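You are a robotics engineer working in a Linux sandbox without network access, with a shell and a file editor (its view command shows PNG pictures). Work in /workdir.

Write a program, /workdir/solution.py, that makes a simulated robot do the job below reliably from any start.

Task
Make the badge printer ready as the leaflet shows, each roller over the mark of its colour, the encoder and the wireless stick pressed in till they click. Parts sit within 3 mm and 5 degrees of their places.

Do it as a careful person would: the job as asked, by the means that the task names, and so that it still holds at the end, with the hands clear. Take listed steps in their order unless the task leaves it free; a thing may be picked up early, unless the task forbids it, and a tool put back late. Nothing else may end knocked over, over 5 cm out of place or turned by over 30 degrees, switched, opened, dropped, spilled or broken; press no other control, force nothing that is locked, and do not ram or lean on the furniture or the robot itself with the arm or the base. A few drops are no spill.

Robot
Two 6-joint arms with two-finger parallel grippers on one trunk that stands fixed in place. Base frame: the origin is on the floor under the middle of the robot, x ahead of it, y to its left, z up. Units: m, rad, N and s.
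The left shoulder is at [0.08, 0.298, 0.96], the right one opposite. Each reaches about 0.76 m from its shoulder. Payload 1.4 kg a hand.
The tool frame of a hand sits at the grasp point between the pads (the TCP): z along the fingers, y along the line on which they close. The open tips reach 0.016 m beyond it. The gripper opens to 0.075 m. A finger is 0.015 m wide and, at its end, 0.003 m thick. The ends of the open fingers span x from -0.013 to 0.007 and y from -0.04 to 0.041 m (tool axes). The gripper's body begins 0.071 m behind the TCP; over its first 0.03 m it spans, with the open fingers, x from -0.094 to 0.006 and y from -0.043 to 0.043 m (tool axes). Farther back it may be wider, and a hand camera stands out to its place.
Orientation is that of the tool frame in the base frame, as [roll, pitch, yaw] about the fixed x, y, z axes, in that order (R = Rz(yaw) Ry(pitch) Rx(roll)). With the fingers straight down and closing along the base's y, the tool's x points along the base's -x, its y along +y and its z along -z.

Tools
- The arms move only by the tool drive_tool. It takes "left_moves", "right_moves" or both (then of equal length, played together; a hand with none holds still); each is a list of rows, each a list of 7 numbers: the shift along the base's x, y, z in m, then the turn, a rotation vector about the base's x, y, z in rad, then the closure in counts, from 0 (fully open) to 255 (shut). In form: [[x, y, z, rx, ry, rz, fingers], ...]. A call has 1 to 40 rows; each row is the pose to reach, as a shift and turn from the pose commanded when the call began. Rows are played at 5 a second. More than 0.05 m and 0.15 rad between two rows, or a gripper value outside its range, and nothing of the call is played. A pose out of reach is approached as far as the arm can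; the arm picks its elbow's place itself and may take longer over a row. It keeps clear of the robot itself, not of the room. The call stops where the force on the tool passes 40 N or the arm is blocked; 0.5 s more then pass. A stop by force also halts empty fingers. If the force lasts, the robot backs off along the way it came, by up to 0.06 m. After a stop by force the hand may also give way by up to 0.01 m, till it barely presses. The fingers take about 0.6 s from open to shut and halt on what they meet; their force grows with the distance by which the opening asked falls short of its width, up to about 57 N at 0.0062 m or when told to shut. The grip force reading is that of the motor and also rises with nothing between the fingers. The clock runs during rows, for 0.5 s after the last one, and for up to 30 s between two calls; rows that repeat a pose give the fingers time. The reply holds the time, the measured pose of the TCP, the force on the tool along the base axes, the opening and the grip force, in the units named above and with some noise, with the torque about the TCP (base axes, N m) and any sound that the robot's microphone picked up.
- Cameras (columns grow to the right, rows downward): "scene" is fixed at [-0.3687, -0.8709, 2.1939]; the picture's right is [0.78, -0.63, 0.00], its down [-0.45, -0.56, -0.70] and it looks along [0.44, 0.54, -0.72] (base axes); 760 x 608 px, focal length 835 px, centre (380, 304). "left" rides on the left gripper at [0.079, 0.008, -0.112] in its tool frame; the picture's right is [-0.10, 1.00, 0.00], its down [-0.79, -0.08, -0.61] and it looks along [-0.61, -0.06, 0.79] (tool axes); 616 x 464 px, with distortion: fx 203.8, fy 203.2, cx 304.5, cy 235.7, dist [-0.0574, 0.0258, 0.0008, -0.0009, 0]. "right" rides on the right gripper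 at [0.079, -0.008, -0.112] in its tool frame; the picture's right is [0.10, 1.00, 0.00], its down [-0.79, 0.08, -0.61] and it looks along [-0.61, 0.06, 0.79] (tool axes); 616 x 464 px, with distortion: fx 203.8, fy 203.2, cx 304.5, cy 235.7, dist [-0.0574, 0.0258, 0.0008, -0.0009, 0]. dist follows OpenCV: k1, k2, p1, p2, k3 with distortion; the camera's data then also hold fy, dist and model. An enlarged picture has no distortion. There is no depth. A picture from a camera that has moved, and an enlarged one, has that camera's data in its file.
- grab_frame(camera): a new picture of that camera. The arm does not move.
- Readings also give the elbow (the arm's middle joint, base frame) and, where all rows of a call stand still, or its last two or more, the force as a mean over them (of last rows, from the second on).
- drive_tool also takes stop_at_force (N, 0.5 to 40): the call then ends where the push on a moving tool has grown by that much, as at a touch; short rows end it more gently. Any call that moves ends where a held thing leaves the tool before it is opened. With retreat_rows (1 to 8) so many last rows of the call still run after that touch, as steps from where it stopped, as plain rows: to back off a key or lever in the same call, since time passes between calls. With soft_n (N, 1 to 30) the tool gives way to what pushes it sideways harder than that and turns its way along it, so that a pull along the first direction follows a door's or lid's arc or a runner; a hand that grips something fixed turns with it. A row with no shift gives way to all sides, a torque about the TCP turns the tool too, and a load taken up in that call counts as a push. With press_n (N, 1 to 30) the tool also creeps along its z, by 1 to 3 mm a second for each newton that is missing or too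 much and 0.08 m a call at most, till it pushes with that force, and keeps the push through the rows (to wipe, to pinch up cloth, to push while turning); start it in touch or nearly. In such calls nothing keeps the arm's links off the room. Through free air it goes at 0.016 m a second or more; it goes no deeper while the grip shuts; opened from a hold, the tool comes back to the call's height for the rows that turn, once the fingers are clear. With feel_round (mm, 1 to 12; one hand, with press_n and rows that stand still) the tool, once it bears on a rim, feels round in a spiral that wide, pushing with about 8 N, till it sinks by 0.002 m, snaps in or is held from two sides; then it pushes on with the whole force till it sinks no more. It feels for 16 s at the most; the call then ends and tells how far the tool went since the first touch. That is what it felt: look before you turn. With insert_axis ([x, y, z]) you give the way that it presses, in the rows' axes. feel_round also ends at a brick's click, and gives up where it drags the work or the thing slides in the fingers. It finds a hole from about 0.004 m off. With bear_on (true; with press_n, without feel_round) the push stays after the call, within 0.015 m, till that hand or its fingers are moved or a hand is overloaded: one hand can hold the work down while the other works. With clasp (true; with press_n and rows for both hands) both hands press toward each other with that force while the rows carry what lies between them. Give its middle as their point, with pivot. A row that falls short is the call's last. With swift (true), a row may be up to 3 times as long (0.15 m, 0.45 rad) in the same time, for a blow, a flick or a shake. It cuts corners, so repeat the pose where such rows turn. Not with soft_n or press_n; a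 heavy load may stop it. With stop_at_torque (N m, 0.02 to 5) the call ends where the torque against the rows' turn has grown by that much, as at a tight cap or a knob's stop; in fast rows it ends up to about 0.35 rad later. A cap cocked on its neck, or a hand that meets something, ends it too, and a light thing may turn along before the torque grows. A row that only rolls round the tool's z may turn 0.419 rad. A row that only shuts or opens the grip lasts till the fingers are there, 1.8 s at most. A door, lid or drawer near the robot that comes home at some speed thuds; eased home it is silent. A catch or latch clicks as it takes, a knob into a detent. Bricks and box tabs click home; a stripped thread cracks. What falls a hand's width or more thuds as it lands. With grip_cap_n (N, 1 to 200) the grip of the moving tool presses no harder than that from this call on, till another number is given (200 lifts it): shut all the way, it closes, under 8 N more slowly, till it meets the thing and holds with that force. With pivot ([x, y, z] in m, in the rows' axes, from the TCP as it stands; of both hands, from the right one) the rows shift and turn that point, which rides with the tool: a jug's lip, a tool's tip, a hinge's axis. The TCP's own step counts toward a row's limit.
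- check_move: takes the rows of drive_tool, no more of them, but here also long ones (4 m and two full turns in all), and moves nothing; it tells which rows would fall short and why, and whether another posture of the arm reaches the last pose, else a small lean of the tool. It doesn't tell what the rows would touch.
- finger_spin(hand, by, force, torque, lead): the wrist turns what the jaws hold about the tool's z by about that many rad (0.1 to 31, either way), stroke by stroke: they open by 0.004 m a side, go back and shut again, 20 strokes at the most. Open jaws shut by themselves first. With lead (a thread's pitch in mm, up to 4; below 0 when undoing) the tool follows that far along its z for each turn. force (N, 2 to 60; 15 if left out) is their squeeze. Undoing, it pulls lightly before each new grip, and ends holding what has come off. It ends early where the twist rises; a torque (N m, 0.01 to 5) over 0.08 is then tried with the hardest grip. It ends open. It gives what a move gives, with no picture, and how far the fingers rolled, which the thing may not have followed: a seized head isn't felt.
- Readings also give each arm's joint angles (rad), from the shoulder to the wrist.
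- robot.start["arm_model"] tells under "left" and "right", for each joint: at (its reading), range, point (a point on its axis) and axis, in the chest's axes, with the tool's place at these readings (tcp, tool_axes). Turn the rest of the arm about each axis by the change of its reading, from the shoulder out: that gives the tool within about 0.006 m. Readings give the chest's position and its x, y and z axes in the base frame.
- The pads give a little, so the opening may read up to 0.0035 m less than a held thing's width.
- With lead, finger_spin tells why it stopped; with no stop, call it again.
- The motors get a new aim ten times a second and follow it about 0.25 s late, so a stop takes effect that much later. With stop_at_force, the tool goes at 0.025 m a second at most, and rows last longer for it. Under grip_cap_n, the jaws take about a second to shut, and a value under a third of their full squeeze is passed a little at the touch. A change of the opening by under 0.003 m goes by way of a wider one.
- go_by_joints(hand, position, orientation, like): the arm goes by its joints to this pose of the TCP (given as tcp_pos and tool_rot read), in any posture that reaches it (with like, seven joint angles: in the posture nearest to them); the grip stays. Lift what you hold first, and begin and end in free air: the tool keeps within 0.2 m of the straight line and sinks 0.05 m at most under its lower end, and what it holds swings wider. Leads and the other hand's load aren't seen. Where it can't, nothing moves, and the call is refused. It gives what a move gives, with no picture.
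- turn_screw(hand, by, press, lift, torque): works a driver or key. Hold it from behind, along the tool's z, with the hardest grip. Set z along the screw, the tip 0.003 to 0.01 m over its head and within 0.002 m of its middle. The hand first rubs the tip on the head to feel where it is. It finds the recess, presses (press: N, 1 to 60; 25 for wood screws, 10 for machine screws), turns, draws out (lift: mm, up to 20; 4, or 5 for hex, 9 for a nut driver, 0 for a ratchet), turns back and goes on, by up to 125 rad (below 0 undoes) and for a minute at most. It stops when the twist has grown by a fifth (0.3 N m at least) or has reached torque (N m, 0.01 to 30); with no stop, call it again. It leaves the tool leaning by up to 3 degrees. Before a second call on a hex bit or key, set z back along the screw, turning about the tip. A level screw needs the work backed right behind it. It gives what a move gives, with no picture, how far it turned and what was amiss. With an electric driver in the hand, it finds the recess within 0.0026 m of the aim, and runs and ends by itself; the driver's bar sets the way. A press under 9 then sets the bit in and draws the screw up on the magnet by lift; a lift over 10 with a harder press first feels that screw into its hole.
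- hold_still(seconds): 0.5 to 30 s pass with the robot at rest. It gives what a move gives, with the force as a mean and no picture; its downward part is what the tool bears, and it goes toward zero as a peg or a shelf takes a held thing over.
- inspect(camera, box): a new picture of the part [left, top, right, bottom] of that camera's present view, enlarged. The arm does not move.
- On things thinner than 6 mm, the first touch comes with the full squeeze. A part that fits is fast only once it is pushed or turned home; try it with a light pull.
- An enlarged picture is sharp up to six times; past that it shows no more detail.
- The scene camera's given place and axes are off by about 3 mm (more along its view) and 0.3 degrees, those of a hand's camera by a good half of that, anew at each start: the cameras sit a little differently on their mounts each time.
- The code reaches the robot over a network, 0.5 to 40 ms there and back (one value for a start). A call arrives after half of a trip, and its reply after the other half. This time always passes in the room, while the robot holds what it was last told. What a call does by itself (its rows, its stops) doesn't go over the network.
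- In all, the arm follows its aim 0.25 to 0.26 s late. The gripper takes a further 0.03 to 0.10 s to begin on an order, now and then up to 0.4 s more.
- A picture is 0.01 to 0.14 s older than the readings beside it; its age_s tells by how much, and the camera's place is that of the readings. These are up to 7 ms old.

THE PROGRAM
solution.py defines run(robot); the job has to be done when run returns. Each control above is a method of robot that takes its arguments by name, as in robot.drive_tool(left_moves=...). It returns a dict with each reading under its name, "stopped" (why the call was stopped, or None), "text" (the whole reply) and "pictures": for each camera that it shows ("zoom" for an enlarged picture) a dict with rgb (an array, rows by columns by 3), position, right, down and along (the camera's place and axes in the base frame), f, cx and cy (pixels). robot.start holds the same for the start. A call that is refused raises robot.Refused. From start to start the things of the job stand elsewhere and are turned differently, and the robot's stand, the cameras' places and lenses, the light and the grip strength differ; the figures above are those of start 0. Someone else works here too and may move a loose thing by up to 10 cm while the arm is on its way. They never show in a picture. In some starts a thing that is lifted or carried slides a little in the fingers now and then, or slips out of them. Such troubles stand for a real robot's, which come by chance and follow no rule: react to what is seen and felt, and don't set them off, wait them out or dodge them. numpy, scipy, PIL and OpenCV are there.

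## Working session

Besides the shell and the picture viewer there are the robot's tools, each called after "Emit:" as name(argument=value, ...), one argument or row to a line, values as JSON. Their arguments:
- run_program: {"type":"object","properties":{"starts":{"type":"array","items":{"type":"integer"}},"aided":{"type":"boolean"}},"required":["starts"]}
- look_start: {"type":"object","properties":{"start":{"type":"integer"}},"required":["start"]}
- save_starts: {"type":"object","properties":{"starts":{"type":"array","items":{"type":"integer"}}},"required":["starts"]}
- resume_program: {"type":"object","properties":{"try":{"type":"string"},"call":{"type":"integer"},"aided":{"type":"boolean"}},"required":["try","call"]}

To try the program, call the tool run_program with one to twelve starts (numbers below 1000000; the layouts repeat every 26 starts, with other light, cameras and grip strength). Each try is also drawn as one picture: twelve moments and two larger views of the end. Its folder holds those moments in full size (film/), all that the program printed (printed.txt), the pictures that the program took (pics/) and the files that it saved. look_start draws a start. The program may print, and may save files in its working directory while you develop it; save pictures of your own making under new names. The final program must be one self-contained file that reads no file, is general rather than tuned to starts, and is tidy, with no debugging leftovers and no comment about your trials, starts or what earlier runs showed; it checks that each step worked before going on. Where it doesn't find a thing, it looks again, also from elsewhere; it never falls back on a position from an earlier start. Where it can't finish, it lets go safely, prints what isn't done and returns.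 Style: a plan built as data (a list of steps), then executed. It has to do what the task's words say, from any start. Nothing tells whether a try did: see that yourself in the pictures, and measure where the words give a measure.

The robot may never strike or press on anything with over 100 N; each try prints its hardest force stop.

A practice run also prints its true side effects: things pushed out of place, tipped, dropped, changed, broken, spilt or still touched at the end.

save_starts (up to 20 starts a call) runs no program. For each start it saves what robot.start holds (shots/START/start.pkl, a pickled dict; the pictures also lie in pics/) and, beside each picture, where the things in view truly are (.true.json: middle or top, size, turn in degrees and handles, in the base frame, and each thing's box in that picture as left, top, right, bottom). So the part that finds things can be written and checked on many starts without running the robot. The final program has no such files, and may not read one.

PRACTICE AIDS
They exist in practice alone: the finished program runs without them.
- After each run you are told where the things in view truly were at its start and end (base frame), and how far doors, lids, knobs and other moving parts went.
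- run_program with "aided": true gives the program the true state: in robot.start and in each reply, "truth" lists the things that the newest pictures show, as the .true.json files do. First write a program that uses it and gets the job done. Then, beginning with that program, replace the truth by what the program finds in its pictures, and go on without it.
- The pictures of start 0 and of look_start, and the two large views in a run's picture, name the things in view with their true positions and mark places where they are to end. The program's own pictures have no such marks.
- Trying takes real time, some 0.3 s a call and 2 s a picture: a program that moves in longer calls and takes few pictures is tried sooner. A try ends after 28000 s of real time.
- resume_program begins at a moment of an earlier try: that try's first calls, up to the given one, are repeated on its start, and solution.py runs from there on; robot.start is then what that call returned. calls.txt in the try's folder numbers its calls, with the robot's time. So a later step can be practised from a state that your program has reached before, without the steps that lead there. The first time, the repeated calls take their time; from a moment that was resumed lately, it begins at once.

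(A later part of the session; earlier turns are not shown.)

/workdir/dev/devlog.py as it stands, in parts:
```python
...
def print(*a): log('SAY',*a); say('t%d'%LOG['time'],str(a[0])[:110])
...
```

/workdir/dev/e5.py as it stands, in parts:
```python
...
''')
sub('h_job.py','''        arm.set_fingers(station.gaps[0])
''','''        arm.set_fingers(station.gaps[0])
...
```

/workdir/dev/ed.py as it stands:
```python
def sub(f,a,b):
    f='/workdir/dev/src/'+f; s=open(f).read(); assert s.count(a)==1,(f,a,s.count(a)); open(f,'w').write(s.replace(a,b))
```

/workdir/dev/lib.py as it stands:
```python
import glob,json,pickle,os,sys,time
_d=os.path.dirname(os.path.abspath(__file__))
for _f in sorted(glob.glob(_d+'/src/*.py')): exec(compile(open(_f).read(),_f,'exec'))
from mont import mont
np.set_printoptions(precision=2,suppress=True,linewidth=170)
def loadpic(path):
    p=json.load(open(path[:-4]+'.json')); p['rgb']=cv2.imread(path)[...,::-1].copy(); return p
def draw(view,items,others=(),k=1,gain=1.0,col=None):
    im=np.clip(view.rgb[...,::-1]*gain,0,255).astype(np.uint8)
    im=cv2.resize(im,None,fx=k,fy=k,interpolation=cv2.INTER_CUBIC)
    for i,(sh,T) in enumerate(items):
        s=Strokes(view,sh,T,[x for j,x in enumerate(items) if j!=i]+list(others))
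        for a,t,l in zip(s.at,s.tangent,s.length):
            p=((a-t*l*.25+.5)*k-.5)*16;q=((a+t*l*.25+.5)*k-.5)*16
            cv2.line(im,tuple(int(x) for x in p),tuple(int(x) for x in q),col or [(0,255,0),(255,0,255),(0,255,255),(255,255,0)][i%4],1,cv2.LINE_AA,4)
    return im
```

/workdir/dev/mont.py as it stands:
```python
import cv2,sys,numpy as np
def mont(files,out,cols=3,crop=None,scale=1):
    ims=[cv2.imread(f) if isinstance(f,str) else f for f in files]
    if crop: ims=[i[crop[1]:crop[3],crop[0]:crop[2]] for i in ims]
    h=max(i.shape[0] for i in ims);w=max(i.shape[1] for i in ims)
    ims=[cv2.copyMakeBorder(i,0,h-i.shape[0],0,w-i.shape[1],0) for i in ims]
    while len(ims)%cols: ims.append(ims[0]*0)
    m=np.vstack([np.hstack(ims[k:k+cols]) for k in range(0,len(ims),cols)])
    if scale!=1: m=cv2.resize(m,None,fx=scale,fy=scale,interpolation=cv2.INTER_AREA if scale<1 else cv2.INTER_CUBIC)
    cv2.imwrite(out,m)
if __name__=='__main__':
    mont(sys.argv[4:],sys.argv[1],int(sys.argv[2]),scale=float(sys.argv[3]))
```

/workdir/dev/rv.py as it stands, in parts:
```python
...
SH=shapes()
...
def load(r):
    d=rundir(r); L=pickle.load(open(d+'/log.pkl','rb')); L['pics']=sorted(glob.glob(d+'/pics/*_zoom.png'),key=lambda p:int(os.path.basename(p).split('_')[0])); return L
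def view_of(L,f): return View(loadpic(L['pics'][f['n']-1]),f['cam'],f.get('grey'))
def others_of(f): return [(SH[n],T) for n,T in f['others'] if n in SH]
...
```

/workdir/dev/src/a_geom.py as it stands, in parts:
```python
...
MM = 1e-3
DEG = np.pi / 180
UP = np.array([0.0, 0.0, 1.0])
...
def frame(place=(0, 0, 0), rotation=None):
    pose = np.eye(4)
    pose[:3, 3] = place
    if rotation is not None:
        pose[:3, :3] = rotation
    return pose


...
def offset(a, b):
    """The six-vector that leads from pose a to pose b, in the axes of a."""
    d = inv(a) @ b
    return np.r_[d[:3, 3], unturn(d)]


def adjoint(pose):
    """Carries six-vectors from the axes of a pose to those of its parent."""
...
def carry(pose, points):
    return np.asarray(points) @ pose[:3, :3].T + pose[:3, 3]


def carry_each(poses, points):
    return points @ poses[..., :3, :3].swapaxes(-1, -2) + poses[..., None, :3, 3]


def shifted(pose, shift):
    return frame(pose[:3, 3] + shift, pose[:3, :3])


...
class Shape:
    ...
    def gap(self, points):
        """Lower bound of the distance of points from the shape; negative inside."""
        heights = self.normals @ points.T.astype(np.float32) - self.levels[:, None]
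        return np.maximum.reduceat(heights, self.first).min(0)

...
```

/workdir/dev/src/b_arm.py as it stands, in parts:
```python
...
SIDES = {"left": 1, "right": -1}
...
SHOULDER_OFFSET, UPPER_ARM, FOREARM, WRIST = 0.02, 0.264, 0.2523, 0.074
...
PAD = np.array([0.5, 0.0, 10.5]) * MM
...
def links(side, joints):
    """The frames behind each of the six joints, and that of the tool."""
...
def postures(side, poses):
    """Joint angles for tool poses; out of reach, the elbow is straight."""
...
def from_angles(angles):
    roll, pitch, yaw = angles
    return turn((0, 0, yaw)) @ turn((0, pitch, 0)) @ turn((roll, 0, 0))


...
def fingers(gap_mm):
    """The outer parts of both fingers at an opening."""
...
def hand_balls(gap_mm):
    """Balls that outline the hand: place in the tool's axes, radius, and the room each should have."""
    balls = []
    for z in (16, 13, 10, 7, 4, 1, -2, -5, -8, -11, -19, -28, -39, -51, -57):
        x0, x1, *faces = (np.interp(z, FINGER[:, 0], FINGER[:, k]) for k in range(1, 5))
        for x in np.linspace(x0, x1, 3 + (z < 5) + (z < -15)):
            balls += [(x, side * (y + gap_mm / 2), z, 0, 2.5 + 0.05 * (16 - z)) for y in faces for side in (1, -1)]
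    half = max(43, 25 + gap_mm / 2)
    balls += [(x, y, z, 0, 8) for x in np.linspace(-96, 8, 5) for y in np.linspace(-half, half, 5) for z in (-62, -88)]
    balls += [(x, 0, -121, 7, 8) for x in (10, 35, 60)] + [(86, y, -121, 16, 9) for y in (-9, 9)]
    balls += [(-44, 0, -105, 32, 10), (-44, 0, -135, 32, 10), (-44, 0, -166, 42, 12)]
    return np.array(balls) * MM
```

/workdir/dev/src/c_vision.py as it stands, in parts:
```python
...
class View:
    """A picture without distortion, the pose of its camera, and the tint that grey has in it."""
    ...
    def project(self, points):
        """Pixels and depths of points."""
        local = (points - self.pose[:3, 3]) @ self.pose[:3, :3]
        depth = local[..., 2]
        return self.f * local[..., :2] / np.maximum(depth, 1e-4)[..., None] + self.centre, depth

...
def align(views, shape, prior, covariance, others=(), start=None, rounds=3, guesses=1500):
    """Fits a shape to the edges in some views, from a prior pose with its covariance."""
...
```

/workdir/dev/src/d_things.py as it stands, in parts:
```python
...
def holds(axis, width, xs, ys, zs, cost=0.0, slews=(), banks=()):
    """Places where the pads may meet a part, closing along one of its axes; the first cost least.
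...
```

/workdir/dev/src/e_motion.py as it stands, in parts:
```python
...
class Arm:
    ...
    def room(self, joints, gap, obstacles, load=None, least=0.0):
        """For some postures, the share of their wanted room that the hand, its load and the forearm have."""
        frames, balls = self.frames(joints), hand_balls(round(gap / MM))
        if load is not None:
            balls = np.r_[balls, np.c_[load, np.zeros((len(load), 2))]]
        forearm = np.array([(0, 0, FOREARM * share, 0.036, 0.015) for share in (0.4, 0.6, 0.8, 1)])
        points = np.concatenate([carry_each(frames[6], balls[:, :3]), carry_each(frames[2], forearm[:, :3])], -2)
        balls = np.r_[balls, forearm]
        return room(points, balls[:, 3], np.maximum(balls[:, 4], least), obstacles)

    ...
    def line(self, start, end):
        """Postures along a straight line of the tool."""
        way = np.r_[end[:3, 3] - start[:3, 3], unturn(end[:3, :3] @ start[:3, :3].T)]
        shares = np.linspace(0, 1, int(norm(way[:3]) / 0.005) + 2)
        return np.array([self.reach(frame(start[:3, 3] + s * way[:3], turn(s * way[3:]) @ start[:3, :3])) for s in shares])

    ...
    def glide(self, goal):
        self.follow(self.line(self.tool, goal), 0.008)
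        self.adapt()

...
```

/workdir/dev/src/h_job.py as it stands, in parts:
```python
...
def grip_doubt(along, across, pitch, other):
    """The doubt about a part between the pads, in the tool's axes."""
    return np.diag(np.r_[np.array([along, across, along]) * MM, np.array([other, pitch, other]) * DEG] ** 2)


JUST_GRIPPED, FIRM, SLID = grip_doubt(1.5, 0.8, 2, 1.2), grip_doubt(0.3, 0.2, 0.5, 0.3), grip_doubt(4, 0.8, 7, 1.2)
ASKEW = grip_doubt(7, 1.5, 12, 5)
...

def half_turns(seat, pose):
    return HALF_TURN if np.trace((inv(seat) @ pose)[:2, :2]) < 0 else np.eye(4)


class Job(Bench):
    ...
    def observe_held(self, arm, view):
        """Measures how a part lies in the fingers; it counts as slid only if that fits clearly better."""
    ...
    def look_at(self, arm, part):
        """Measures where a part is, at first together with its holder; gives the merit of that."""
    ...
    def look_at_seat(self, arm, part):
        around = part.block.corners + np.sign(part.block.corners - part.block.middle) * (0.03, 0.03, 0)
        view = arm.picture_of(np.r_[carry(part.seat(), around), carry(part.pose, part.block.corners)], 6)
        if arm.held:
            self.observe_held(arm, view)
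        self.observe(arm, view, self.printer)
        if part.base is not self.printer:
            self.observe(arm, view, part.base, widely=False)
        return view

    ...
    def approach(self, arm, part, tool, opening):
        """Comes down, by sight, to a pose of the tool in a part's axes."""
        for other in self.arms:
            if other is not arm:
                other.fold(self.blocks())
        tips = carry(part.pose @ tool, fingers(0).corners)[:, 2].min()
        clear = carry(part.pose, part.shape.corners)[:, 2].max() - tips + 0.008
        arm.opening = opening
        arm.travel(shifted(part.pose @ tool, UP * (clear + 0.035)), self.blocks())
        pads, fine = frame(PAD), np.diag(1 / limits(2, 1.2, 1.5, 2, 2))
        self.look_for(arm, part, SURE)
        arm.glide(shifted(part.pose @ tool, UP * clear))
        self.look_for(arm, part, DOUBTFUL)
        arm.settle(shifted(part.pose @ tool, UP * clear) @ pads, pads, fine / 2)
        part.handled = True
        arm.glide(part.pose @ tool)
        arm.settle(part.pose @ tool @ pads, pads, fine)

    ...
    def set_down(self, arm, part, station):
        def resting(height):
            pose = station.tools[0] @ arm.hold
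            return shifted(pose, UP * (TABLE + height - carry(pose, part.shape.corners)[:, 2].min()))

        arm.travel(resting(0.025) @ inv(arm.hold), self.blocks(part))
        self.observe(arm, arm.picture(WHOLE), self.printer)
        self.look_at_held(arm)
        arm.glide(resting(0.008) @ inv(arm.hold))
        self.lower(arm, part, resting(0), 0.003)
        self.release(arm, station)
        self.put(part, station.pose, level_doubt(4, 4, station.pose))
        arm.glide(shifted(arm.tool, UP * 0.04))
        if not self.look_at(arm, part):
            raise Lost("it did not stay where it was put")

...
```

View /workdir/dev/ov.png

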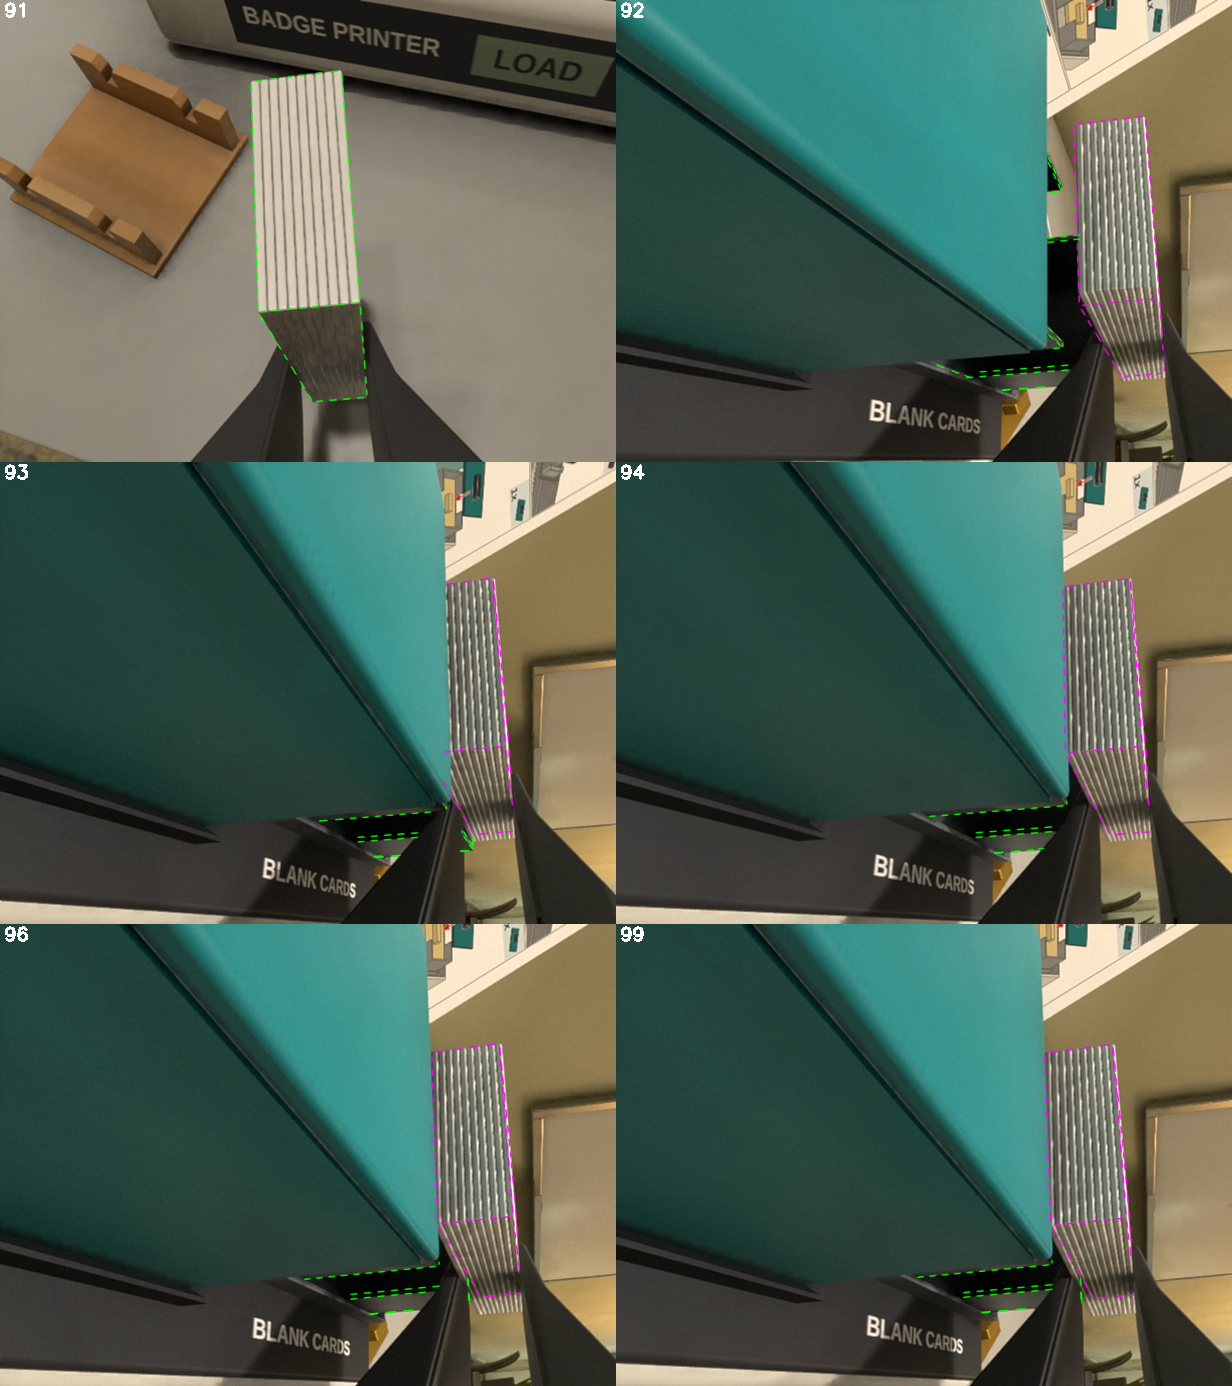

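```bash
cd /workdir/dev; cat src/c_vision.py; cat > t63.py <<'E'
from rv import *
L=load('031_start23'); F=[f for f in L['fits'] if f['name']=='card stack']
f0=[f for f in F if f['n']==91][0]; hold=inv(f0['cam'])@f0['pose']
SC=np.r_[[1/MM]*3,[1/DEG]*3]
mount=None
for n in (92,93,94,96,99,101):
    f=[f for f in F if f['n']==n][0]; v=view_of(L,f); prior=f['cam']@hold
    tool=[T for nm,T in f['others'] if nm=='body'][0]
    to=adjoint(inv(prior)@tool@frame(PAD))
    for nm,d in (('firm',FIRM),('flex',grip_doubt(.3,.8,.5,1.2)),('slid',SLID),('askew',ASKEW)):
        fit=align([v],SH['card stack'],prior,to@d@to.T,others_of(f)); print(n,nm,'%.2f'%fit.quality,fit.count,offset(prior,fit.pose)*SC)
E
python t63.py
```

```text
# ---------------------------------------------------------------- fitting shapes to pictures

def tint(colours):
    """The hue and saturation of colours, whatever their brightness."""
    logs = np.log(colours + np.float32(6))
    return logs - logs.mean(-1, keepdims=True)


PAINT_TINTS = np.nan_to_num(tint(PAINT_RGB * 110))


def likeness(tints, paints, lenience=1.0):
    """How well tints suit paints, from 0 to 1; gloss and shade may weaken a tint."""
    wanted = PAINT_TINTS[paints]
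    size = norm(wanted, axis=-1)
    share = np.clip(np.sum(tints * wanted, -1) / (size ** 2 + 1e-6), 0.5, 1.25)
    return 1 / (1 + (norm(tints - share[..., None] * wanted, axis=-1) / (0.26 + 0.1 * size) / lenience) ** 4)


def table_tint(rgb):
    """The commonest tint in the brighter half of a picture."""
    colours = cv2.blur(rgb, (5, 5))[::6, ::6].reshape(-1, 3).astype(np.float32)
    tints = tint(colours[colours.sum(1) >= np.median(colours.sum(1))])
    best = np.median(tints, 0)
    for width in (0.1, 0.05, 0.03):
        best = np.average(tints, 0, np.exp(-0.5 * np.sum((tints - best) ** 2, 1) / width ** 2) + 1e-9)
    return best


class View:
    """A picture without distortion, the pose of its camera, and the tint that grey has in it."""

    def __init__(self, picture, pose=None, grey=None):
        self.rgb = picture["rgb"]
        self.grey = table_tint(self.rgb) if grey is None else grey
        self.f = picture["f"]
        self.centre = np.array([picture["cx"], picture["cy"]]) - 0.5
        self.size = np.array(self.rgb.shape[1::-1])
        self.pose = camera_pose(picture) if pose is None else pose
        self.soft = cv2.GaussianBlur(self.rgb.astype(np.float32), (0, 0), 0.6)

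    def project(self, points):
        """Pixels and depths of points."""
        local = (points - self.pose[:3, 3]) @ self.pose[:3, :3]
        depth = local[..., 2]
        return self.f * local[..., :2] / np.maximum(depth, 1e-4)[..., None] + self.centre, depth

    def rays(self, pixels):
        return unit(np.c_[(pixels - self.centre) / self.f, np.ones(len(pixels))]) @ self.pose[:3, :3].T

    def holds(self, pixels, margin=0):
        return np.all((pixels > margin) & (pixels < self.size - 1 - margin), -1)

    def sample(self, pixels):
        grid = pixels.reshape(len(pixels), -1, 2).astype(np.float32)
        colours = cv2.remap(self.soft, grid, None, cv2.INTER_LINEAR, borderMode=cv2.BORDER_REPLICATE)
        return colours.reshape(pixels.shape[:-1] + (3,))


def camera_pose(picture):
    u, _, v = np.linalg.svd(np.array([picture["right"], picture["down"], picture["along"]]).T)
    return frame(picture["position"], u @ v)


class Strokes:
    """The short pieces of a shape's edges that a view should show."""

    def __init__(self, view, shape, pose, others=(), length=14.0, most=700):
        self.view = view
        eye = view.pose[:3, 3]
        e = shape.edges
        a, b = carry(pose, e[:, :3]), carry(pose, e[:, 3:6])
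        n1, n2 = e[:, 6:9] @ pose[:3, :3].T, e[:, 9:12] @ pose[:3, :3].T
        facing1, facing2 = np.sum(n1 * (eye - a), 1) > 0, np.sum(n2 * (eye - a), 1) > 0
        contour = facing1 != facing2
        (pa, da), (pb, db) = view.project(a), view.project(b)
        keep = contour | (facing1 & facing2 & (e[:, 12] == 0) & (e[:, 13] < 0.7 * MM))
        keep &= (np.minimum(da, db) > 0.02) & (view.holds(pa) | view.holds(pb))
        keep &= norm(pb - pa, axis=1) > 1.5
        keep = np.flatnonzero(keep)
        pixels = norm(pb - pa, axis=1)[keep]
        length = max(length, pixels.sum() / (2 * most))
        counts = np.maximum(np.round(pixels / length), 1).astype(int)
        index = np.repeat(keep, counts)
        parts = np.repeat(counts, counts)
        share = (np.arange(len(index)) - np.repeat(np.cumsum(counts) - counts, counts) + 0.5) / parts
        points = a[index] + share[:, None] * (b - a)[index]
        tangent = unit((pb - pa)[index])
        normal = np.c_[-tangent[:, 1], tangent[:, 0]]
        at = view.project(points)[0]
        rays = view.rays(np.r_[at, at + 0.4 * normal, at - 0.4 * normal])
        distance, face, paint = (x.reshape((3, len(at)) + x.shape[1:])
                                 for x in cast([(shape, pose), *others], eye, rays))
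        own = norm(points - eye, axis=1)
        slack = 0.3 * MM + 4 * own / view.f
        seam = (paint[1] == paint[2]) & (np.sum(face[1] * face[2], 1) > 0.93)
        seam &= np.abs(np.minimum(distance[1], 9) - np.minimum(distance[2], 9)) < slack
        shown = (distance[0] > own - 0.3 * MM) & ~seam & view.holds(at, 3)

        sides = n1[index] + n2[index]
        outward = unit(np.cross((b - a)[index], points - eye))
        outward *= np.sign(np.sum(outward * sides, 1))[:, None]
        rounding = np.where(contour[index, None], outward - sides, unit(sides) - sides)
        points = points + rounding * (e[index, 13] * (e[index, 12] == 0))[:, None]
        shade = 0.55 + 0.45 * np.clip(face[..., 2], 0, 1)
        colour = PAINT_RGB[paint] * shade[..., None]
        step = np.nan_to_num((colour[1] - colour[2]) / (colour[1] + colour[2]).mean(1, keepdims=True))

        self.points, self.tangent, self.normal = points[shown], tangent[shown], normal[shown]
        self.step = step[shown]
        self.paints, self.known = paint[1:, shown], np.isfinite(distance[1:, shown])
        self.length = (norm(pb - pa, axis=1)[index] / parts)[shown]
        self.weight = np.clip(self.length / length, 0.2, 1.0)
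        self.at, depth = view.project(self.points)
        # How each stroke moves in the picture for a nudge of the shape in its own axes.
        rows = np.zeros((len(depth), 2, 3))
        rows[:, 0, 0] = rows[:, 1, 1] = view.f
        rows[:, :, 2] = view.centre - self.at
        rows = rows / depth[:, None, None] @ view.pose[:3, :3].T @ pose[:3, :3]
        local = carry(inv(pose), self.points)
        self.flow = np.concatenate([rows, np.cross(local[:, None], rows)], 2)
        self.slopes = np.einsum("nk,nkj->nj", self.normal, self.flow)

    def edges(self, reach, keep=5):
        """Offsets and strengths (0 to 1) of the best edges across each stroke."""
        if not len(self.at):
            return np.zeros((2, 0, keep))
        across = np.arange(-reach - 2, reach + 3)
        along = np.linspace(-0.42, 0.42, 7) * self.length[:, None]
        grid = (self.at[:, None, None] + across[None, :, None, None] * self.normal[:, None, None]
                + along[:, None, :, None] * self.tangent[:, None, None])
        profile = self.view.sample(grid).mean(2)
        change = profile[:, 2:] - profile[:, :-2]
        size = norm(change, axis=2) + 1e-6
        left, middle, right = size[:, :-2], size[:, 1:-1], size[:, 2:]
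        peak = (middle > left) & (middle >= right)
        place = across[2:-2] + 0.5 * (left - right) / np.minimum(left - 2 * middle + right, -1e-6)
        contrast = middle / (profile[:, 2:-2].mean(2) + 25)
        agreement = np.einsum("nkc,nc->nk", change[:, 1:-1], unit(self.step)) / middle
        trust = np.clip(norm(self.step, axis=1) / 0.5, 0, 0.92)[:, None]
        strength = peak * contrast ** 2 / (contrast ** 2 + 0.07 ** 2)
        strength *= 1 - trust + trust * np.clip((agreement - 0.1) / 0.65, 0, 1)
        tints = np.pad(tint(profile) - self.view.grey, ((0, 0), (1, 1), (0, 0)), "edge")
        for side, paints, known in zip((tints[:, 6:], tints[:, :-6]), self.paints, self.known):
            strength[known] *= 0.15 + 0.85 * likeness(side[known], paints[known, None])
        best = np.argsort(-strength, 1)[:, :keep]
        return np.take_along_axis(np.where(peak, place, 0), best, 1), np.take_along_axis(strength, best, 1)


class Fit:
    """A fitted pose, what the pictures tell about it, and the share of edges that were seen."""

    def __init__(self, pose, information=None, quality=0.0, count=0.0):
        self.pose, self.quality, self.count = pose, quality, count
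        self.information = np.zeros((6, 6)) if information is None else information
        self.merit = quality * count / (count + 3)


def settle(steps, slopes, weight, places, strengths, mean, precision, widths):
    """Improves several guesses of a nudge at once, pulling strokes onto the nearest edges."""
    for width in widths:
        miss = places - (steps @ slopes.T)[:, :, None]
        likely = strengths * np.exp(-0.5 * (miss / width) ** 2)
        total = likely.sum(2) + 0.12
        pull = weight / total / max(width, 0.8) ** 2
        share = likely.sum(2) * pull
        information = np.einsum("hn,ni,nj->hij", share, slopes, slopes, optimize=True)
        push = ((likely * places).sum(2) * pull) @ slopes + 4 * precision @ mean
        steps = np.linalg.solve(information + 4 * precision, push[..., None])[..., 0]
    away = steps - mean
    score = np.log(total / 0.12) @ weight - 2 * np.einsum("hi,ij,hj->h", away, precision, away)
    return steps, score, information, np.minimum(likely.sum(2), 1)


def align(views, shape, prior, covariance, others=(), start=None, rounds=3, guesses=1500):
    """Fits a shape to the edges in some views, from a prior pose with its covariance."""
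    random = np.random.default_rng(0)
    covariance = covariance + spread(0.01, 0.002)
    precision = inv(covariance)
    root = np.linalg.cholesky(covariance)
    fit = Fit(prior if start is None else start)
    for left in range(rounds - 1, -1, -1):
        strokes = [Strokes(view, shape, fit.pose, others) for view in views]
        slopes = np.concatenate([s.slopes for s in strokes])
        weight = np.concatenate([s.weight for s in strokes])
        if len(slopes) < 6:
            return Fit(fit.pose)
        scale = (0.12, 0.4, 1.0)[min(left, 2)]
        scatter = scale * np.percentile(norm(slopes @ root, axis=1), 75)
        reach = int(np.clip(3 * scatter + 3, 4, 45))
        places, strengths = np.concatenate([s.edges(reach, 4 + reach // 8) for s in strokes], 1)
        steps = np.zeros((1, 6))
        width = np.clip(scatter / 3, 1.2, 5.0)
        if left and scatter > 1.0:
            bins = np.arange(-reach, reach + 1)
            table = (strengths[:, None] * np.exp(-0.5 * ((places[:, None] - bins[:, None]) / width) ** 2)).max(2)
            tried = random.normal(size=(guesses, 6)) @ root.T * scale
            cells = np.clip(np.round(tried @ slopes.T).astype(int) + reach, 0, 2 * reach)
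            order = np.argsort(-table[np.arange(len(slopes)), cells] @ weight)
            steps = np.r_[steps, tried[order[:15]]]
        widths = np.r_[np.geomspace(width, 0.8, 6), 0.8]
        steps, score, information, seen = settle(
            steps, slopes, weight, places, strengths, offset(fit.pose, prior), precision, widths)
        best = score.argmax()
        fit = Fit(fit.pose @ nudge(steps[best]), information[best] / 4,
                  seen[best] @ weight / weight.sum(), seen[best] @ weight)
    return fit


def align_widely(views, shape, prior, covariance, others):
    """Like align, for a doubt so wide that it takes several starts."""
    starts = np.random.default_rng(0).multivariate_normal(np.zeros(6), covariance, 14)
    return max((align(views, shape, prior, covariance, others, start=prior @ nudge(start), rounds=4) for start in starts),
               key=lambda fit: fit.merit)
92 firm 0.38 18.8010523814512 [-0.14 -0.28  0.1   0.1  -0.03 -0.13]
92 flex 0.38 18.61602331572919 [-0.11 -0.32  0.2  -0.01 -0.04 -0.2 ]
92 slid 0.61 36.317544405430006 [ 3.06 -4.16  0.1  -0.81 -0.21 -2.21]
92 askew 0.66 35.06620758861305 [  4.09 -14.2    0.1   -0.85  -0.1   -5.98]
93 firm 0.53 24.436889463150226 [-0.2  -0.23 -0.15 -0.45 -0.03  0.1 ]
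93 flex 0.57 25.821190422579985 [-0.18 -0.26  0.03 -0.68 -0.31  0.13]
93 slid 0.63 27.92500998939609 [ 1.88 -3.21  0.11 -0.83 -0.14 -2.93]
93 askew 0.63 28.899245431234736 [ 3.85  2.43  0.1  -0.76 -0.26  1.78]
94 firm 0.39 24.98229754023997 [-0.24 -0.25 -0.16 -0.44 -0.03  0.13]
94 flex 0.42 26.174931462278114 [-0.18 -0.31  0.03 -0.69 -0.31  0.07]
94 slid 0.57 33.002620083397 [ 2.72 -6.15  0.12 -0.77 -0.07 -6.16]
94 askew 0.66 36.18595965360354 [ 7.53 -7.95  0.14 -0.87 -0.08  0.54]
96 firm 0.27 13.846199597146763 [-0.14 -0.35  0.2   0.13 -0.14 -0.04]
96 flex 0.53 26.510974652007107 [-0.15 -0.38  0.07 -0.75 -0.18 -0.01]
96 slid 0.57 26.984400820943325 [ 3.69 -4.79 -0.26  0.18  0.99 -1.73]
96 askew 0.60 33.963532047385115 [  3.38 -11.46   0.08  -0.73  -0.44  -5.56]
99 firm 0.50 25.845442227455486 [-0.21 -0.37 -0.1  -0.49 -0.05 -0.08]
99 flex 0.52 25.82217430531845 [-0.2  -0.42  0.07 -0.73 -0.25 -0.12]
99 slid 0.57 29.571304339974514 [ 1.74 -3.16  0.09 -0.78 -0.21 -3.04]
99 askew 0.55 28.58792739057378 [ 1.91 -3.34  0.12 -0.76 -0.33 -3.02]
101 firm 0.54 26.402524092774065 [-0.29 -0.33 -0.12 -0.49 -0.04 -0.04]
101 flex 0.56 25.91254255531242 [-0.28 -0.39  0.04 -0.74 -0.18 -0.08]
101 slid 0.66 31.44196047620842 [-1.37  3.47 -0.   -0.68 -0.18  8.65]
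101 askew 0.63 28.424910778335963 [ 2.29 -3.82  0.02 -0.71 -0.29 10.05]
```

```bash
cd /workdir/dev; sed -n 874,902p ../runs/031_start23/log.txt | grep -av pic | cut -c1-200; cat > t64.py <<'E'
from rv import *
L=load('031_start23'); P=L['rounds'][-1]['poses']
for q in ([16,56,77,56,-51,78],[19,58,75,53,-56,82]):
    fr=links(-1,np.radians(q))
    print(q)
    for k,f in enumerate(fr):
        p=f[:3,3]; print(' ',k,np.round(p,3),sorted([(round(float(SH[n].gap(carry(inv(T),p[None]))[0])*1000),n) for n,T in P.items()])[:3])
E
python t64.py; grep -a -h "leant" ../runs/0[2-3]*/log.txt | wc -l;  grep -a -c "leant" ../runs/0[2-3]*/log.txt | grep -v ':0'
```

```text
PLAN card stack right cost11.7 w54 gap 72 tilt35d q[ 30  50  74  32 -25 -42] -> tilt55u q[ 19  58  75  53 -56  82] to [384.5 10.1 783.0] STAND c446 30.7s
  l p28 dq[29.3 -7.2 26.3 -16.6 -4.2 -22.3] miss[0.1 0.0 0.1 -0.2 0.1 0.2] mm[0.3 0.4 -0.5] gap0.0 t948 c447 
  r p28 dq[3.8 30.3 5.7 -49.8 -29.7 -66.0] miss[-0.1 0.2 -0.1 -0.1 -0.5 -0.3] mm[0.1 0.4 -0.9] gap72.1 t953 c448 
  r p8 dq[-0.3 3.3 2.5 -5.7 -0.2 -0.1] miss[0.0 -0.2 0.2 -0.3 0.1 0.1] mm[0.4 0.1 0.7] gap72.1 t956 c450 
  r p8 dq[-0.1 2.7 0.4 -2.7 -0.2 -0.1] miss[-0.1 -0.3 0.4 -0.5 -0.1 0.1] mm[0.1 -0.3 0.7] gap72.1 t958 c452 
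  fingers 0.0 -> 53.5
  r p8 dq[0.0 -4.2 -1.4 5.6 0.0 0.0] miss[-0.0 0.2 -0.0 0.4 -0.1 -0.1] mm[-1.7 -1.2 -2.1] gap53.5 t964 c454 
RELEASE cost0.6 gap62 dropNone at[384.5 10.1 -157.5] wanted [384.5 10.1 -157.5]
   !! ['the right forearm leant on something, up to 5 N']
  r p28 dq[-11.5 8.7 1.6 20.4 -30.2 123.8] miss[-0.1 -0.3 -0.9 2.9 1.2 -1.2] mm[-1.8 -2.7 2.6] gap53.5 t978 c457 
   !! ['the right forearm leant on something, up to 14 N']
  r p8 dq[0.1 3.1 0.0 -4.5 -1.3 0.8] miss[-0.1 -1.5 0.1 3.2 0.9 -0.2] mm[-3.3 -2.7 8.7] gap53.5 t981 c460 
   !! ['the right forearm leant on something, up to 18 N']
  r p4 dq[0.2 2.0 -1.7 -0.7 -0.0 0.4] miss[-0.1 -1.8 0.7 3.0 0.0 -0.2] mm[-5.2 -2.4 11.6] gap53.5 t983 c461 
   !! ['the right forearm leant on something, up to 16 N']
  fingers 62.5 -> 62.4
   !! ['the right forearm leant on something, up to 13 N']
  r p8 dq[0.0 -5.4 -0.3 5.7 -0.0 0.0] miss[-0.0 0.3 -0.4 0.2 0.1 -0.1] mm[0.8 0.0 -1.0] gap62.4 t988 c463 
PLAN card stack left cost7.6 w20 gap 38 tilt50u q[-70  54  80  46 -51  87] -> tilt90d q[-53  78  52 -43 -14  90] to [588.7 -194.5 832.2]  c464 37.2s
[16, 56, 77, 56, -51, 78]
  0 [ 0.06 -0.3   0.96] [(335, 'card weight'), (390, 'card stack'), (393, 'stick stand')]
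  1 [ 0.08 -0.29  0.96] [(326, 'card weight'), (370, 'card stack'), (373, 'stick stand')]
  2 [ 0.29 -0.23  1.11] [(255, 'hood'), (268, 'printer'), (269, 'hopper')]
  3 [ 0.47 -0.18  0.94] [(77, 'hood'), (91, 'hopper'), (92, 'ribbon cassette')]
  4 [ 0.46 -0.19  0.86] [(67, 'printer'), (74, 'wireless stick'), (88, 'hood')]
  5 [ 0.46 -0.19  0.86] [(67, 'printer'), (74, 'wireless stick'), (88, 'hood')]
  6 [ 0.39 -0.04  0.79] [(34, 'card stack'), (117, 'roller rest'), (125, 'printer')]
[19, 58, 75, 53, -56, 82]
  0 [ 0.06 -0.3   0.96] [(335, 'card weight'), (390, 'card stack'), (393, 'stick stand')]
  1 [ 0.08 -0.29  0.96] [(326, 'card weight'), (370, 'card stack'), (374, 'stick stand')]
  2 [ 0.29 -0.22  1.1 ] [(254, 'hood'), (264, 'printer'), (268, 'hopper')]
  3 [ 0.47 -0.16  0.93] [(78, 'hood'), (89, 'printer'), (92, 'hopper')]
  4 [ 0.46 -0.16  0.85] [(63, 'printer'), (66, 'wireless stick'), (85, 'hood')]
  5 [ 0.46 -0.16  0.85] [(63, 'printer'), (66, 'wireless stick'), (85, 'hood')]
  6 [ 0.39 -0.01  0.8 ] [(38, 'card stack'), (89, 'roller rest'), (124, 'printer')]
13
../runs/031_start23/log.txt:13
```

View /workdir/runs/031_start23/film.png

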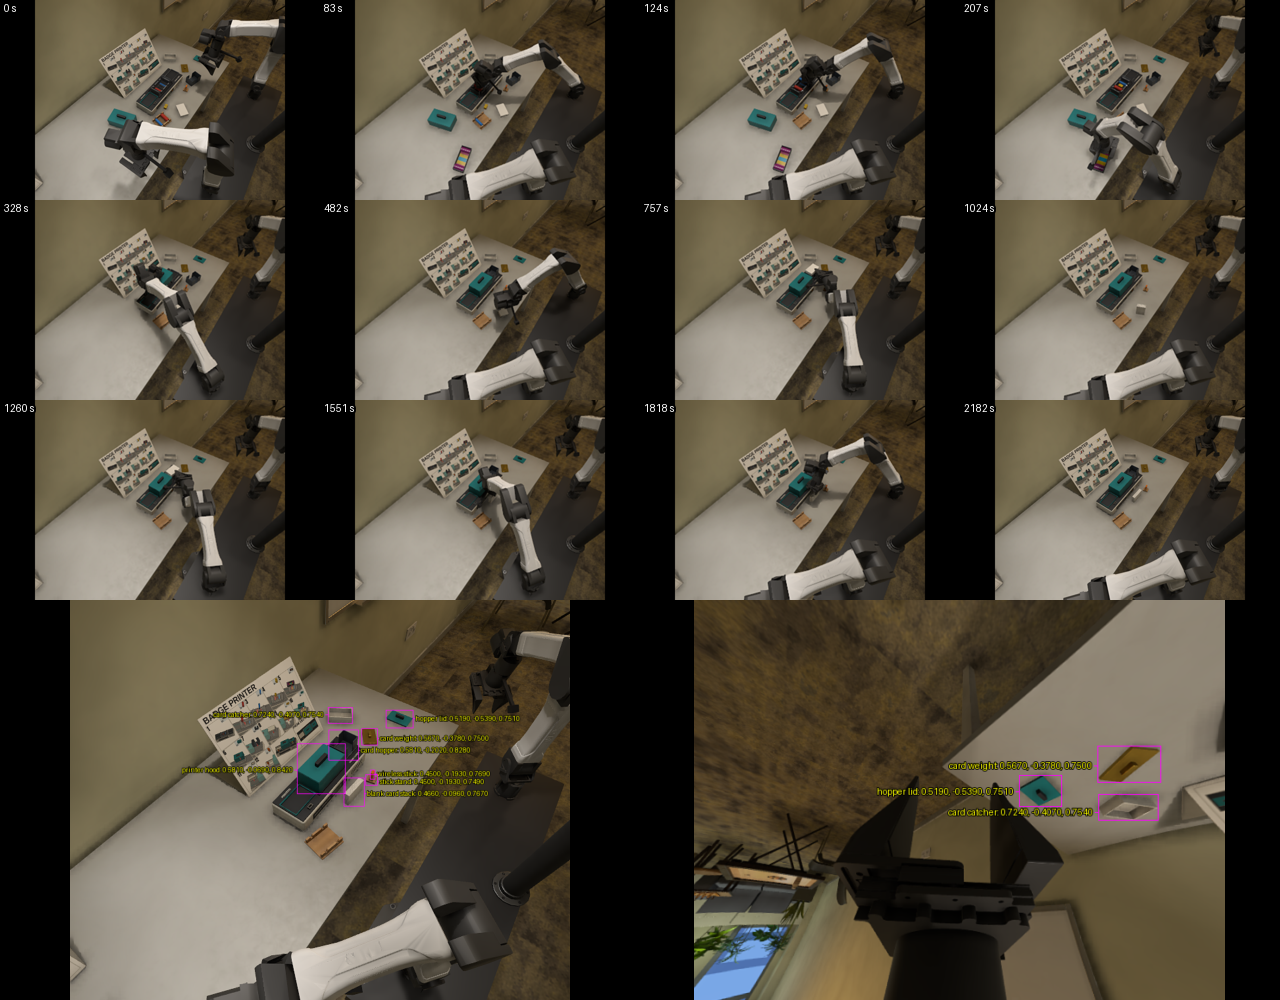

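```bash
cd /workdir/dev; cat > t65.py <<'E'
from lib import *
ims=[]
for s in (0,2,7,21,23,11):
    st=pickle.load(open('/workdir/shots/%d/start.pkl'%s,'rb')); v=View(st['pictures']['scene'])
    for name,side in SIDES.items():
        T=frame(st[name+'_tcp_pos'],from_angles(st[name+'_tool_rot'])); fr=links(side,postures(side,T))
        c=v.project(fr[4][:3,3][None])[0][0]
        if not v.holds(c[None],40)[0]: continue
        K=4; im=cv2.warpAffine(v.rgb[...,::-1],np.array([[K,0,200-K*c[0]],[0,K,200-K*c[1]]]),(400,400),flags=cv2.INTER_CUBIC)
        im=(255*(im/255.)**.55).astype(np.uint8)
        P=lambda p:tuple(int(x) for x in (v.project(np.array(p)[None])[0][0]-c)*K+200)
        for k in (2,3,5): cv2.line(im,P(fr[k][:3,3]),P(fr[k+1][:3,3]),(0,255,0),1)
        for f in (fr[3],fr[4]):
            for d in (-.08,-.04,0,.04,.08): cv2.circle(im,P(carry(fr[3],(d,0,WRIST*(f is fr[4])))),2,(0,0,255) if d>0 else (255,128,0),-1)
        ims.append(im)
ims=ims[:9]
while len(ims)%3: ims.append(ims[0]*0)
cv2.imwrite('ov.png',np.vstack([np.hstack(ims[i:i+3]) for i in range(0,len(ims),3)]))
E
python t65.py
```

```text
(no output)
```

View /workdir/dev/ov.png

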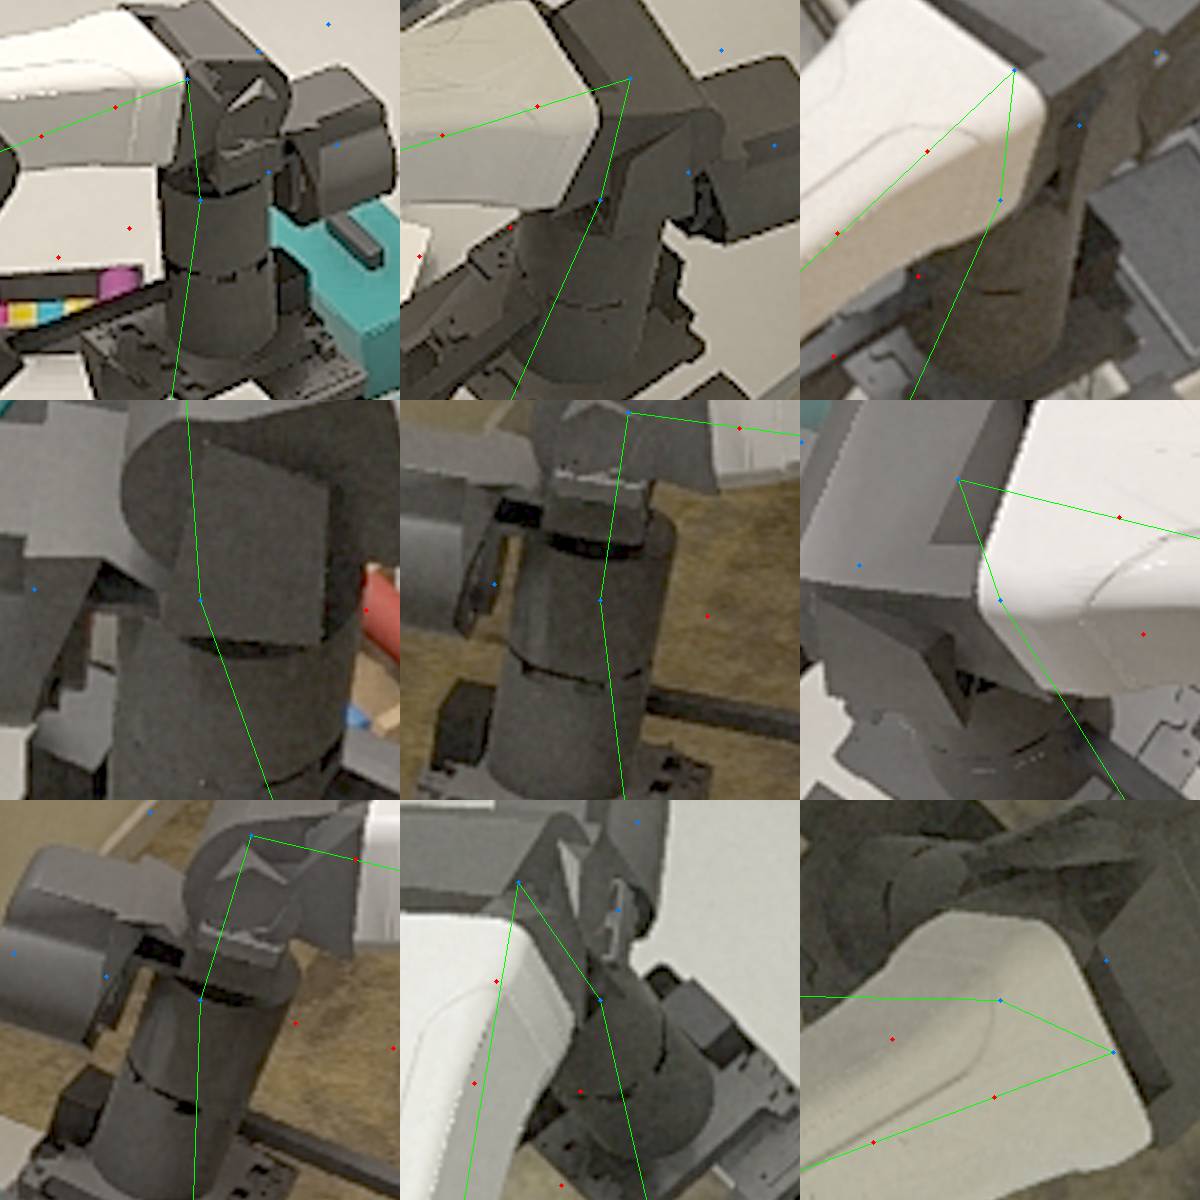

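```bash
cd /workdir/dev; python - <<'E'
from ed import sub
sub('e_motion.py','''        """For some postures, the share of their wanted room that the hand, its load and the forearm have."""
        frames, balls = self.frames(joints), hand_balls(round(gap / MM))
        if load is not None:
            balls = np.r_[balls, np.c_[load, np.zeros((len(load), 2))]]
        forearm = np.array([(0, 0, FOREARM * share, 0.036, 0.015) for share in (0.4, 0.6, 0.8, 1)])
        points = np.concatenate([carry_each(frames[6], balls[:, :3]), carry_each(frames[2], forearm[:, :3])], -2)
        balls = np.r_[balls, forearm]
''','''        """For some postures, the share of their wanted room that the hand, its load, the wrist and the forearm have."""
        frames, hand = self.frames(joints), hand_balls(round(gap / MM))
        if load is not None:
            hand = np.r_[hand, np.c_[load, np.zeros((len(load), 2))]]
        pieces = {6: hand, 3: WRIST_BALLS, 2: FOREARM_BALLS}
        points = np.concatenate([carry_each(frames[link], balls[:, :3]) for link, balls in pieces.items()], -2)
        balls = np.concatenate(list(pieces.values()))
''')
sub('b_arm.py','''    return np.array(balls) * MM
''','''    return np.array(balls) * MM


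WRIST_BALLS = np.array([(-55, 0, 74, 31, 12), (-76, 0, 74, 31, 12), (-70, 0, 50, 31, 12)]) * MM
FOREARM_BALLS = np.array([(0, 0, FOREARM * share, 0.036, 0.015) for share in (0.4, 0.6, 0.8, 1)])
''')
sub('h_job.py','''def half_turns(seat, pose):''','''def overlap(part, tool):
    """How far a tool has to rise for its fingertips to be well above a part."""
    return carry(part.pose, part.shape.corners)[:, 2].max() + 0.008 - carry(tool, fingers(0).corners)[:, 2].min()


def half_turns(seat, pose):''')
sub('h_job.py','''        tips = carry(part.pose @ tool, fingers(0).corners)[:, 2].min()
        clear = carry(part.pose, part.shape.corners)[:, 2].max() - tips + 0.008
        arm.opening = opening
''','''        clear, arm.opening = overlap(part, part.pose @ tool), opening
''')
sub('h_job.py','''        arm.glide(shifted(arm.tool, UP * 0.04))
        if not self.look_at(arm, part):''','''        arm.glide(shifted(arm.tool, UP * max(overlap(part, arm.tool) + 0.005, 0.04)))
        if not self.look_at(arm, part):''')
sub('h_job.py','''        if arm.held:
            self.observe_held(arm, view)
''','''        if arm.held and not edge_on(arm.hold):
            self.observe_held(arm, view)
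''')
sub('h_job.py','''def half_turns(seat, pose):''','''def edge_on(hold):
    """Whether the pads meet a part's top and bottom, so that only the bare table is a plain enough ground to see it against."""
    return abs(hold[1, 2]) > 0.9


def half_turns(seat, pose):''')
E
sed -n 1622,1662p ../runs/031_start23/log.txt | cut -c1-200; python rv.py 031_start23 286 287 288 294 295 296
```

```text
PLAN card stack right cost8.7 w20 gap 38 tilt25d q[ 26  48  64  58 -23 -63] -> tilt85d q[ 21  54 114 -69  45  90] to [587.7 -194.3 832.8]  c789 39.6s
  l p28 dq[29.2 -6.8 26.2 -16.6 -3.1 -22.1] miss[0.3 -0.1 0.1 0.2 -0.7 0.1] mm[-3.4 1.4 -0.2] gap0.0 t1635 c790 
  r p28 dq[-0.3 31.0 -7.5 -22.3 -27.4 -87.4] miss[-0.1 0.5 -0.2 -0.0 -0.3 -0.2] mm[0.5 0.3 -2.4] gap38.1 t1640 c791 
    pic247 card stack q0.60 n36 d[1.8 2.0 -0.5 -0.4 -0.2 0.0] sd[1.2 1.8 1.4 0.7 0.3 0.3]
  r p8 dq[-0.6 2.0 4.7 -6.5 -0.4 -0.8] miss[-0.2 0.1 0.2 -0.3 -0.4 0.0] mm[0.2 -0.0 -1.4] gap38.1 t1643 c793 
    pic248 card stack q0.50 n31 d[0.5 0.4 -0.2 0.0 -0.2 -0.1] sd[0.8 1.0 0.8 0.3 0.2 0.2]
    pic248 card stack q0.54 n34 d[0.9 -0.4 -0.0 -0.0 -0.4 -0.5] sd[3.6 3.7 3.6 0.7 0.6 0.6]
  r p8 dq[0.1 2.0 1.5 -3.3 0.3 -0.1] miss[-0.0 0.1 -0.2 -0.0 -0.1 0.2] mm[0.2 0.5 -0.4] gap38.1 t1646 c795 
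  fingers 0.0 -> 19.7
  r p8 dq[0.0 -3.0 -3.1 6.0 0.0 0.0] miss[-0.0 -0.1 0.3 -0.1 -0.1 0.0] mm[-1.0 -0.6 -1.0] gap19.7 t1651 c797 
    pic249 card stack q0.51 n29 d[0.4 -0.4 0.1 -0.2 -0.3 -0.4] sd[1.5 1.7 0.9 1.2 1.2 2.0]
    pic249 card stack q0.51 n29 d[0.5 -0.4 0.0 -0.2 -0.3 -0.4] sd[4.0 4.7 0.9 1.2 1.2 7.0]
    pic249 card stack q0.51 n29 d[0.5 -0.5 0.1 -0.2 -0.3 -0.4] sd[7.1 8.2 2.3 5.0 5.0 12.0]
RELEASE cost4.5 gap28 drop0.03 at[587.6 -194.4 0.4] wanted [587.7 -194.3 0.4]
SAY card stack: there is no free way
    pic250 card stack q0.51 n29 d[0.0 0.0 -0.0 0.0 -0.0 0.0] sd[0.3 0.4 0.2 0.3 0.3 0.5]
    pic250 card stack q0.51 n29 d[0.0 0.0 -0.0 0.1 -0.0 0.0] sd[4.0 4.7 0.9 1.2 1.2 7.0]
    pic250 card stack q0.50 n29 d[0.0 0.0 -0.0 0.1 -0.0 0.0] sd[7.1 8.3 2.3 5.0 5.0 12.0]
RELEASE cost0.3 gap28 dropNone at[484.5 -64.9 180.0] wanted [480.5 -57.2 141.8]
  r p28 dq[-0.7 0.2 1.4 -1.8 0.6 -0.5] miss[-0.1 -0.1 -0.0 -0.0 -0.0 -0.2] mm[1.2 -0.8 1.0] gap19.7 t1657 c800 
    pic251 ? q0.59 n122 d[-1.5 1.7 0.4 -0.1 -0.1 -0.0] sd[1.2 1.7 1.1 0.2 0.2 0.3]
    pic252 card stack q0.47 n27 d[-0.0 -0.0 -0.0 0.0 -0.0 -0.0] sd[0.3 0.4 0.2 0.3 0.3 0.5]
    pic252 card stack q0.47 n27 d[-0.0 -0.0 -0.0 0.0 -0.0 -0.0] sd[4.0 4.7 0.9 1.2 1.2 7.0]
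    pic252 card stack q0.56 n28 d[7.7 -6.9 -0.3 -0.0 -0.1 1.3] sd[7.1 8.3 2.3 5.0 5.0 12.0]
  r p8 dq[0.4 1.3 1.9 -3.2 0.1 0.5] miss[-0.0 0.2 -0.3 0.2 0.2 0.1] mm[0.5 -0.7 -0.5] gap19.7 t1660 c803 
  r p4 dq[0.1 0.8 0.7 -1.6 0.0 0.1] miss[-0.0 -0.1 0.1 -0.1 -0.1 0.3] mm[0.1 0.2 0.7] gap19.7 t1662 c804 
  fingers 28.7 -> 28.6
  r p8 dq[0.0 -3.3 -3.7 7.0 0.0 0.0] miss[-0.0 -0.0 0.1 -0.0 0.1 0.1] mm[-0.4 -0.8 -0.5] gap28.6 t1666 c806 
    pic253 card stack q0.58 n32 d[0.8 0.7 -0.3 0.8 -0.1 0.0] sd[0.9 4.6 4.5 4.0 0.3 0.3]
PLAN card stack right cost8.6 w20 gap 38 tilt25d q[ 25  48  65  57 -23 -64] -> tilt85d q[ 22  54 113 -68  46  90] to [587.5 -194.3 833.0]  c807 40.0s
  r p28 dq[-0.3 -1.0 -2.2 3.2 -0.7 -0.2] miss[-0.0 0.1 -0.1 0.0 -0.4 -0.2] mm[-0.2 0.9 -0.3] gap37.8 t1699 c808 
    pic254 card stack q0.57 n34 d[0.6 -0.7 0.6 -0.1 -0.1 -0.0] sd[0.9 1.6 1.2 0.3 0.2 0.2]
    pic255 card stack q0.57 n17 d[0.1 0.1 0.0 -0.0 -0.0 0.0] sd[0.5 0.4 0.3 0.2 0.2 0.2]
  r p8 dq[0.1 2.5 3.9 -6.3 0.3 0.1] miss[-0.1 -0.2 0.5 -0.5 -0.1 0.0] mm[-0.2 -0.7 -0.6] gap37.8 t1705 c811 
    pic256 card stack q0.51 n32 d[0.7 0.1 0.2 0.0 -0.1 -0.0] sd[0.7 1.0 0.8 0.2 0.2 0.2]
    pic256 card stack q0.52 n33 d[1.0 -0.1 0.3 -0.0 -0.3 -0.0] sd[3.6 3.7 3.6 0.6 0.6 0.6]
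  r p8 dq[0.1 2.3 1.2 -3.3 0.0 -0.1] miss[-0.0 0.1 0.3 -0.2 0.0 0.1] mm[-0.6 -0.7 -1.6] gap37.8 t1708 c813 
  r p5 dq[-0.3 0.0 0.0 0.0 -0.9 -0.6] miss[-0.0 0.0 0.0 -0.1 -0.2 -0.1] mm[0.0 0.3 -0.1] gap37.8 t1709 c814 
  fingers 0.0 -> 19.7
   !! ['stopped in row 9 (right hand): the held thing left the tool; the commanded pose is now the measured one']
SAY card stack: it slipped out of the fingers
```

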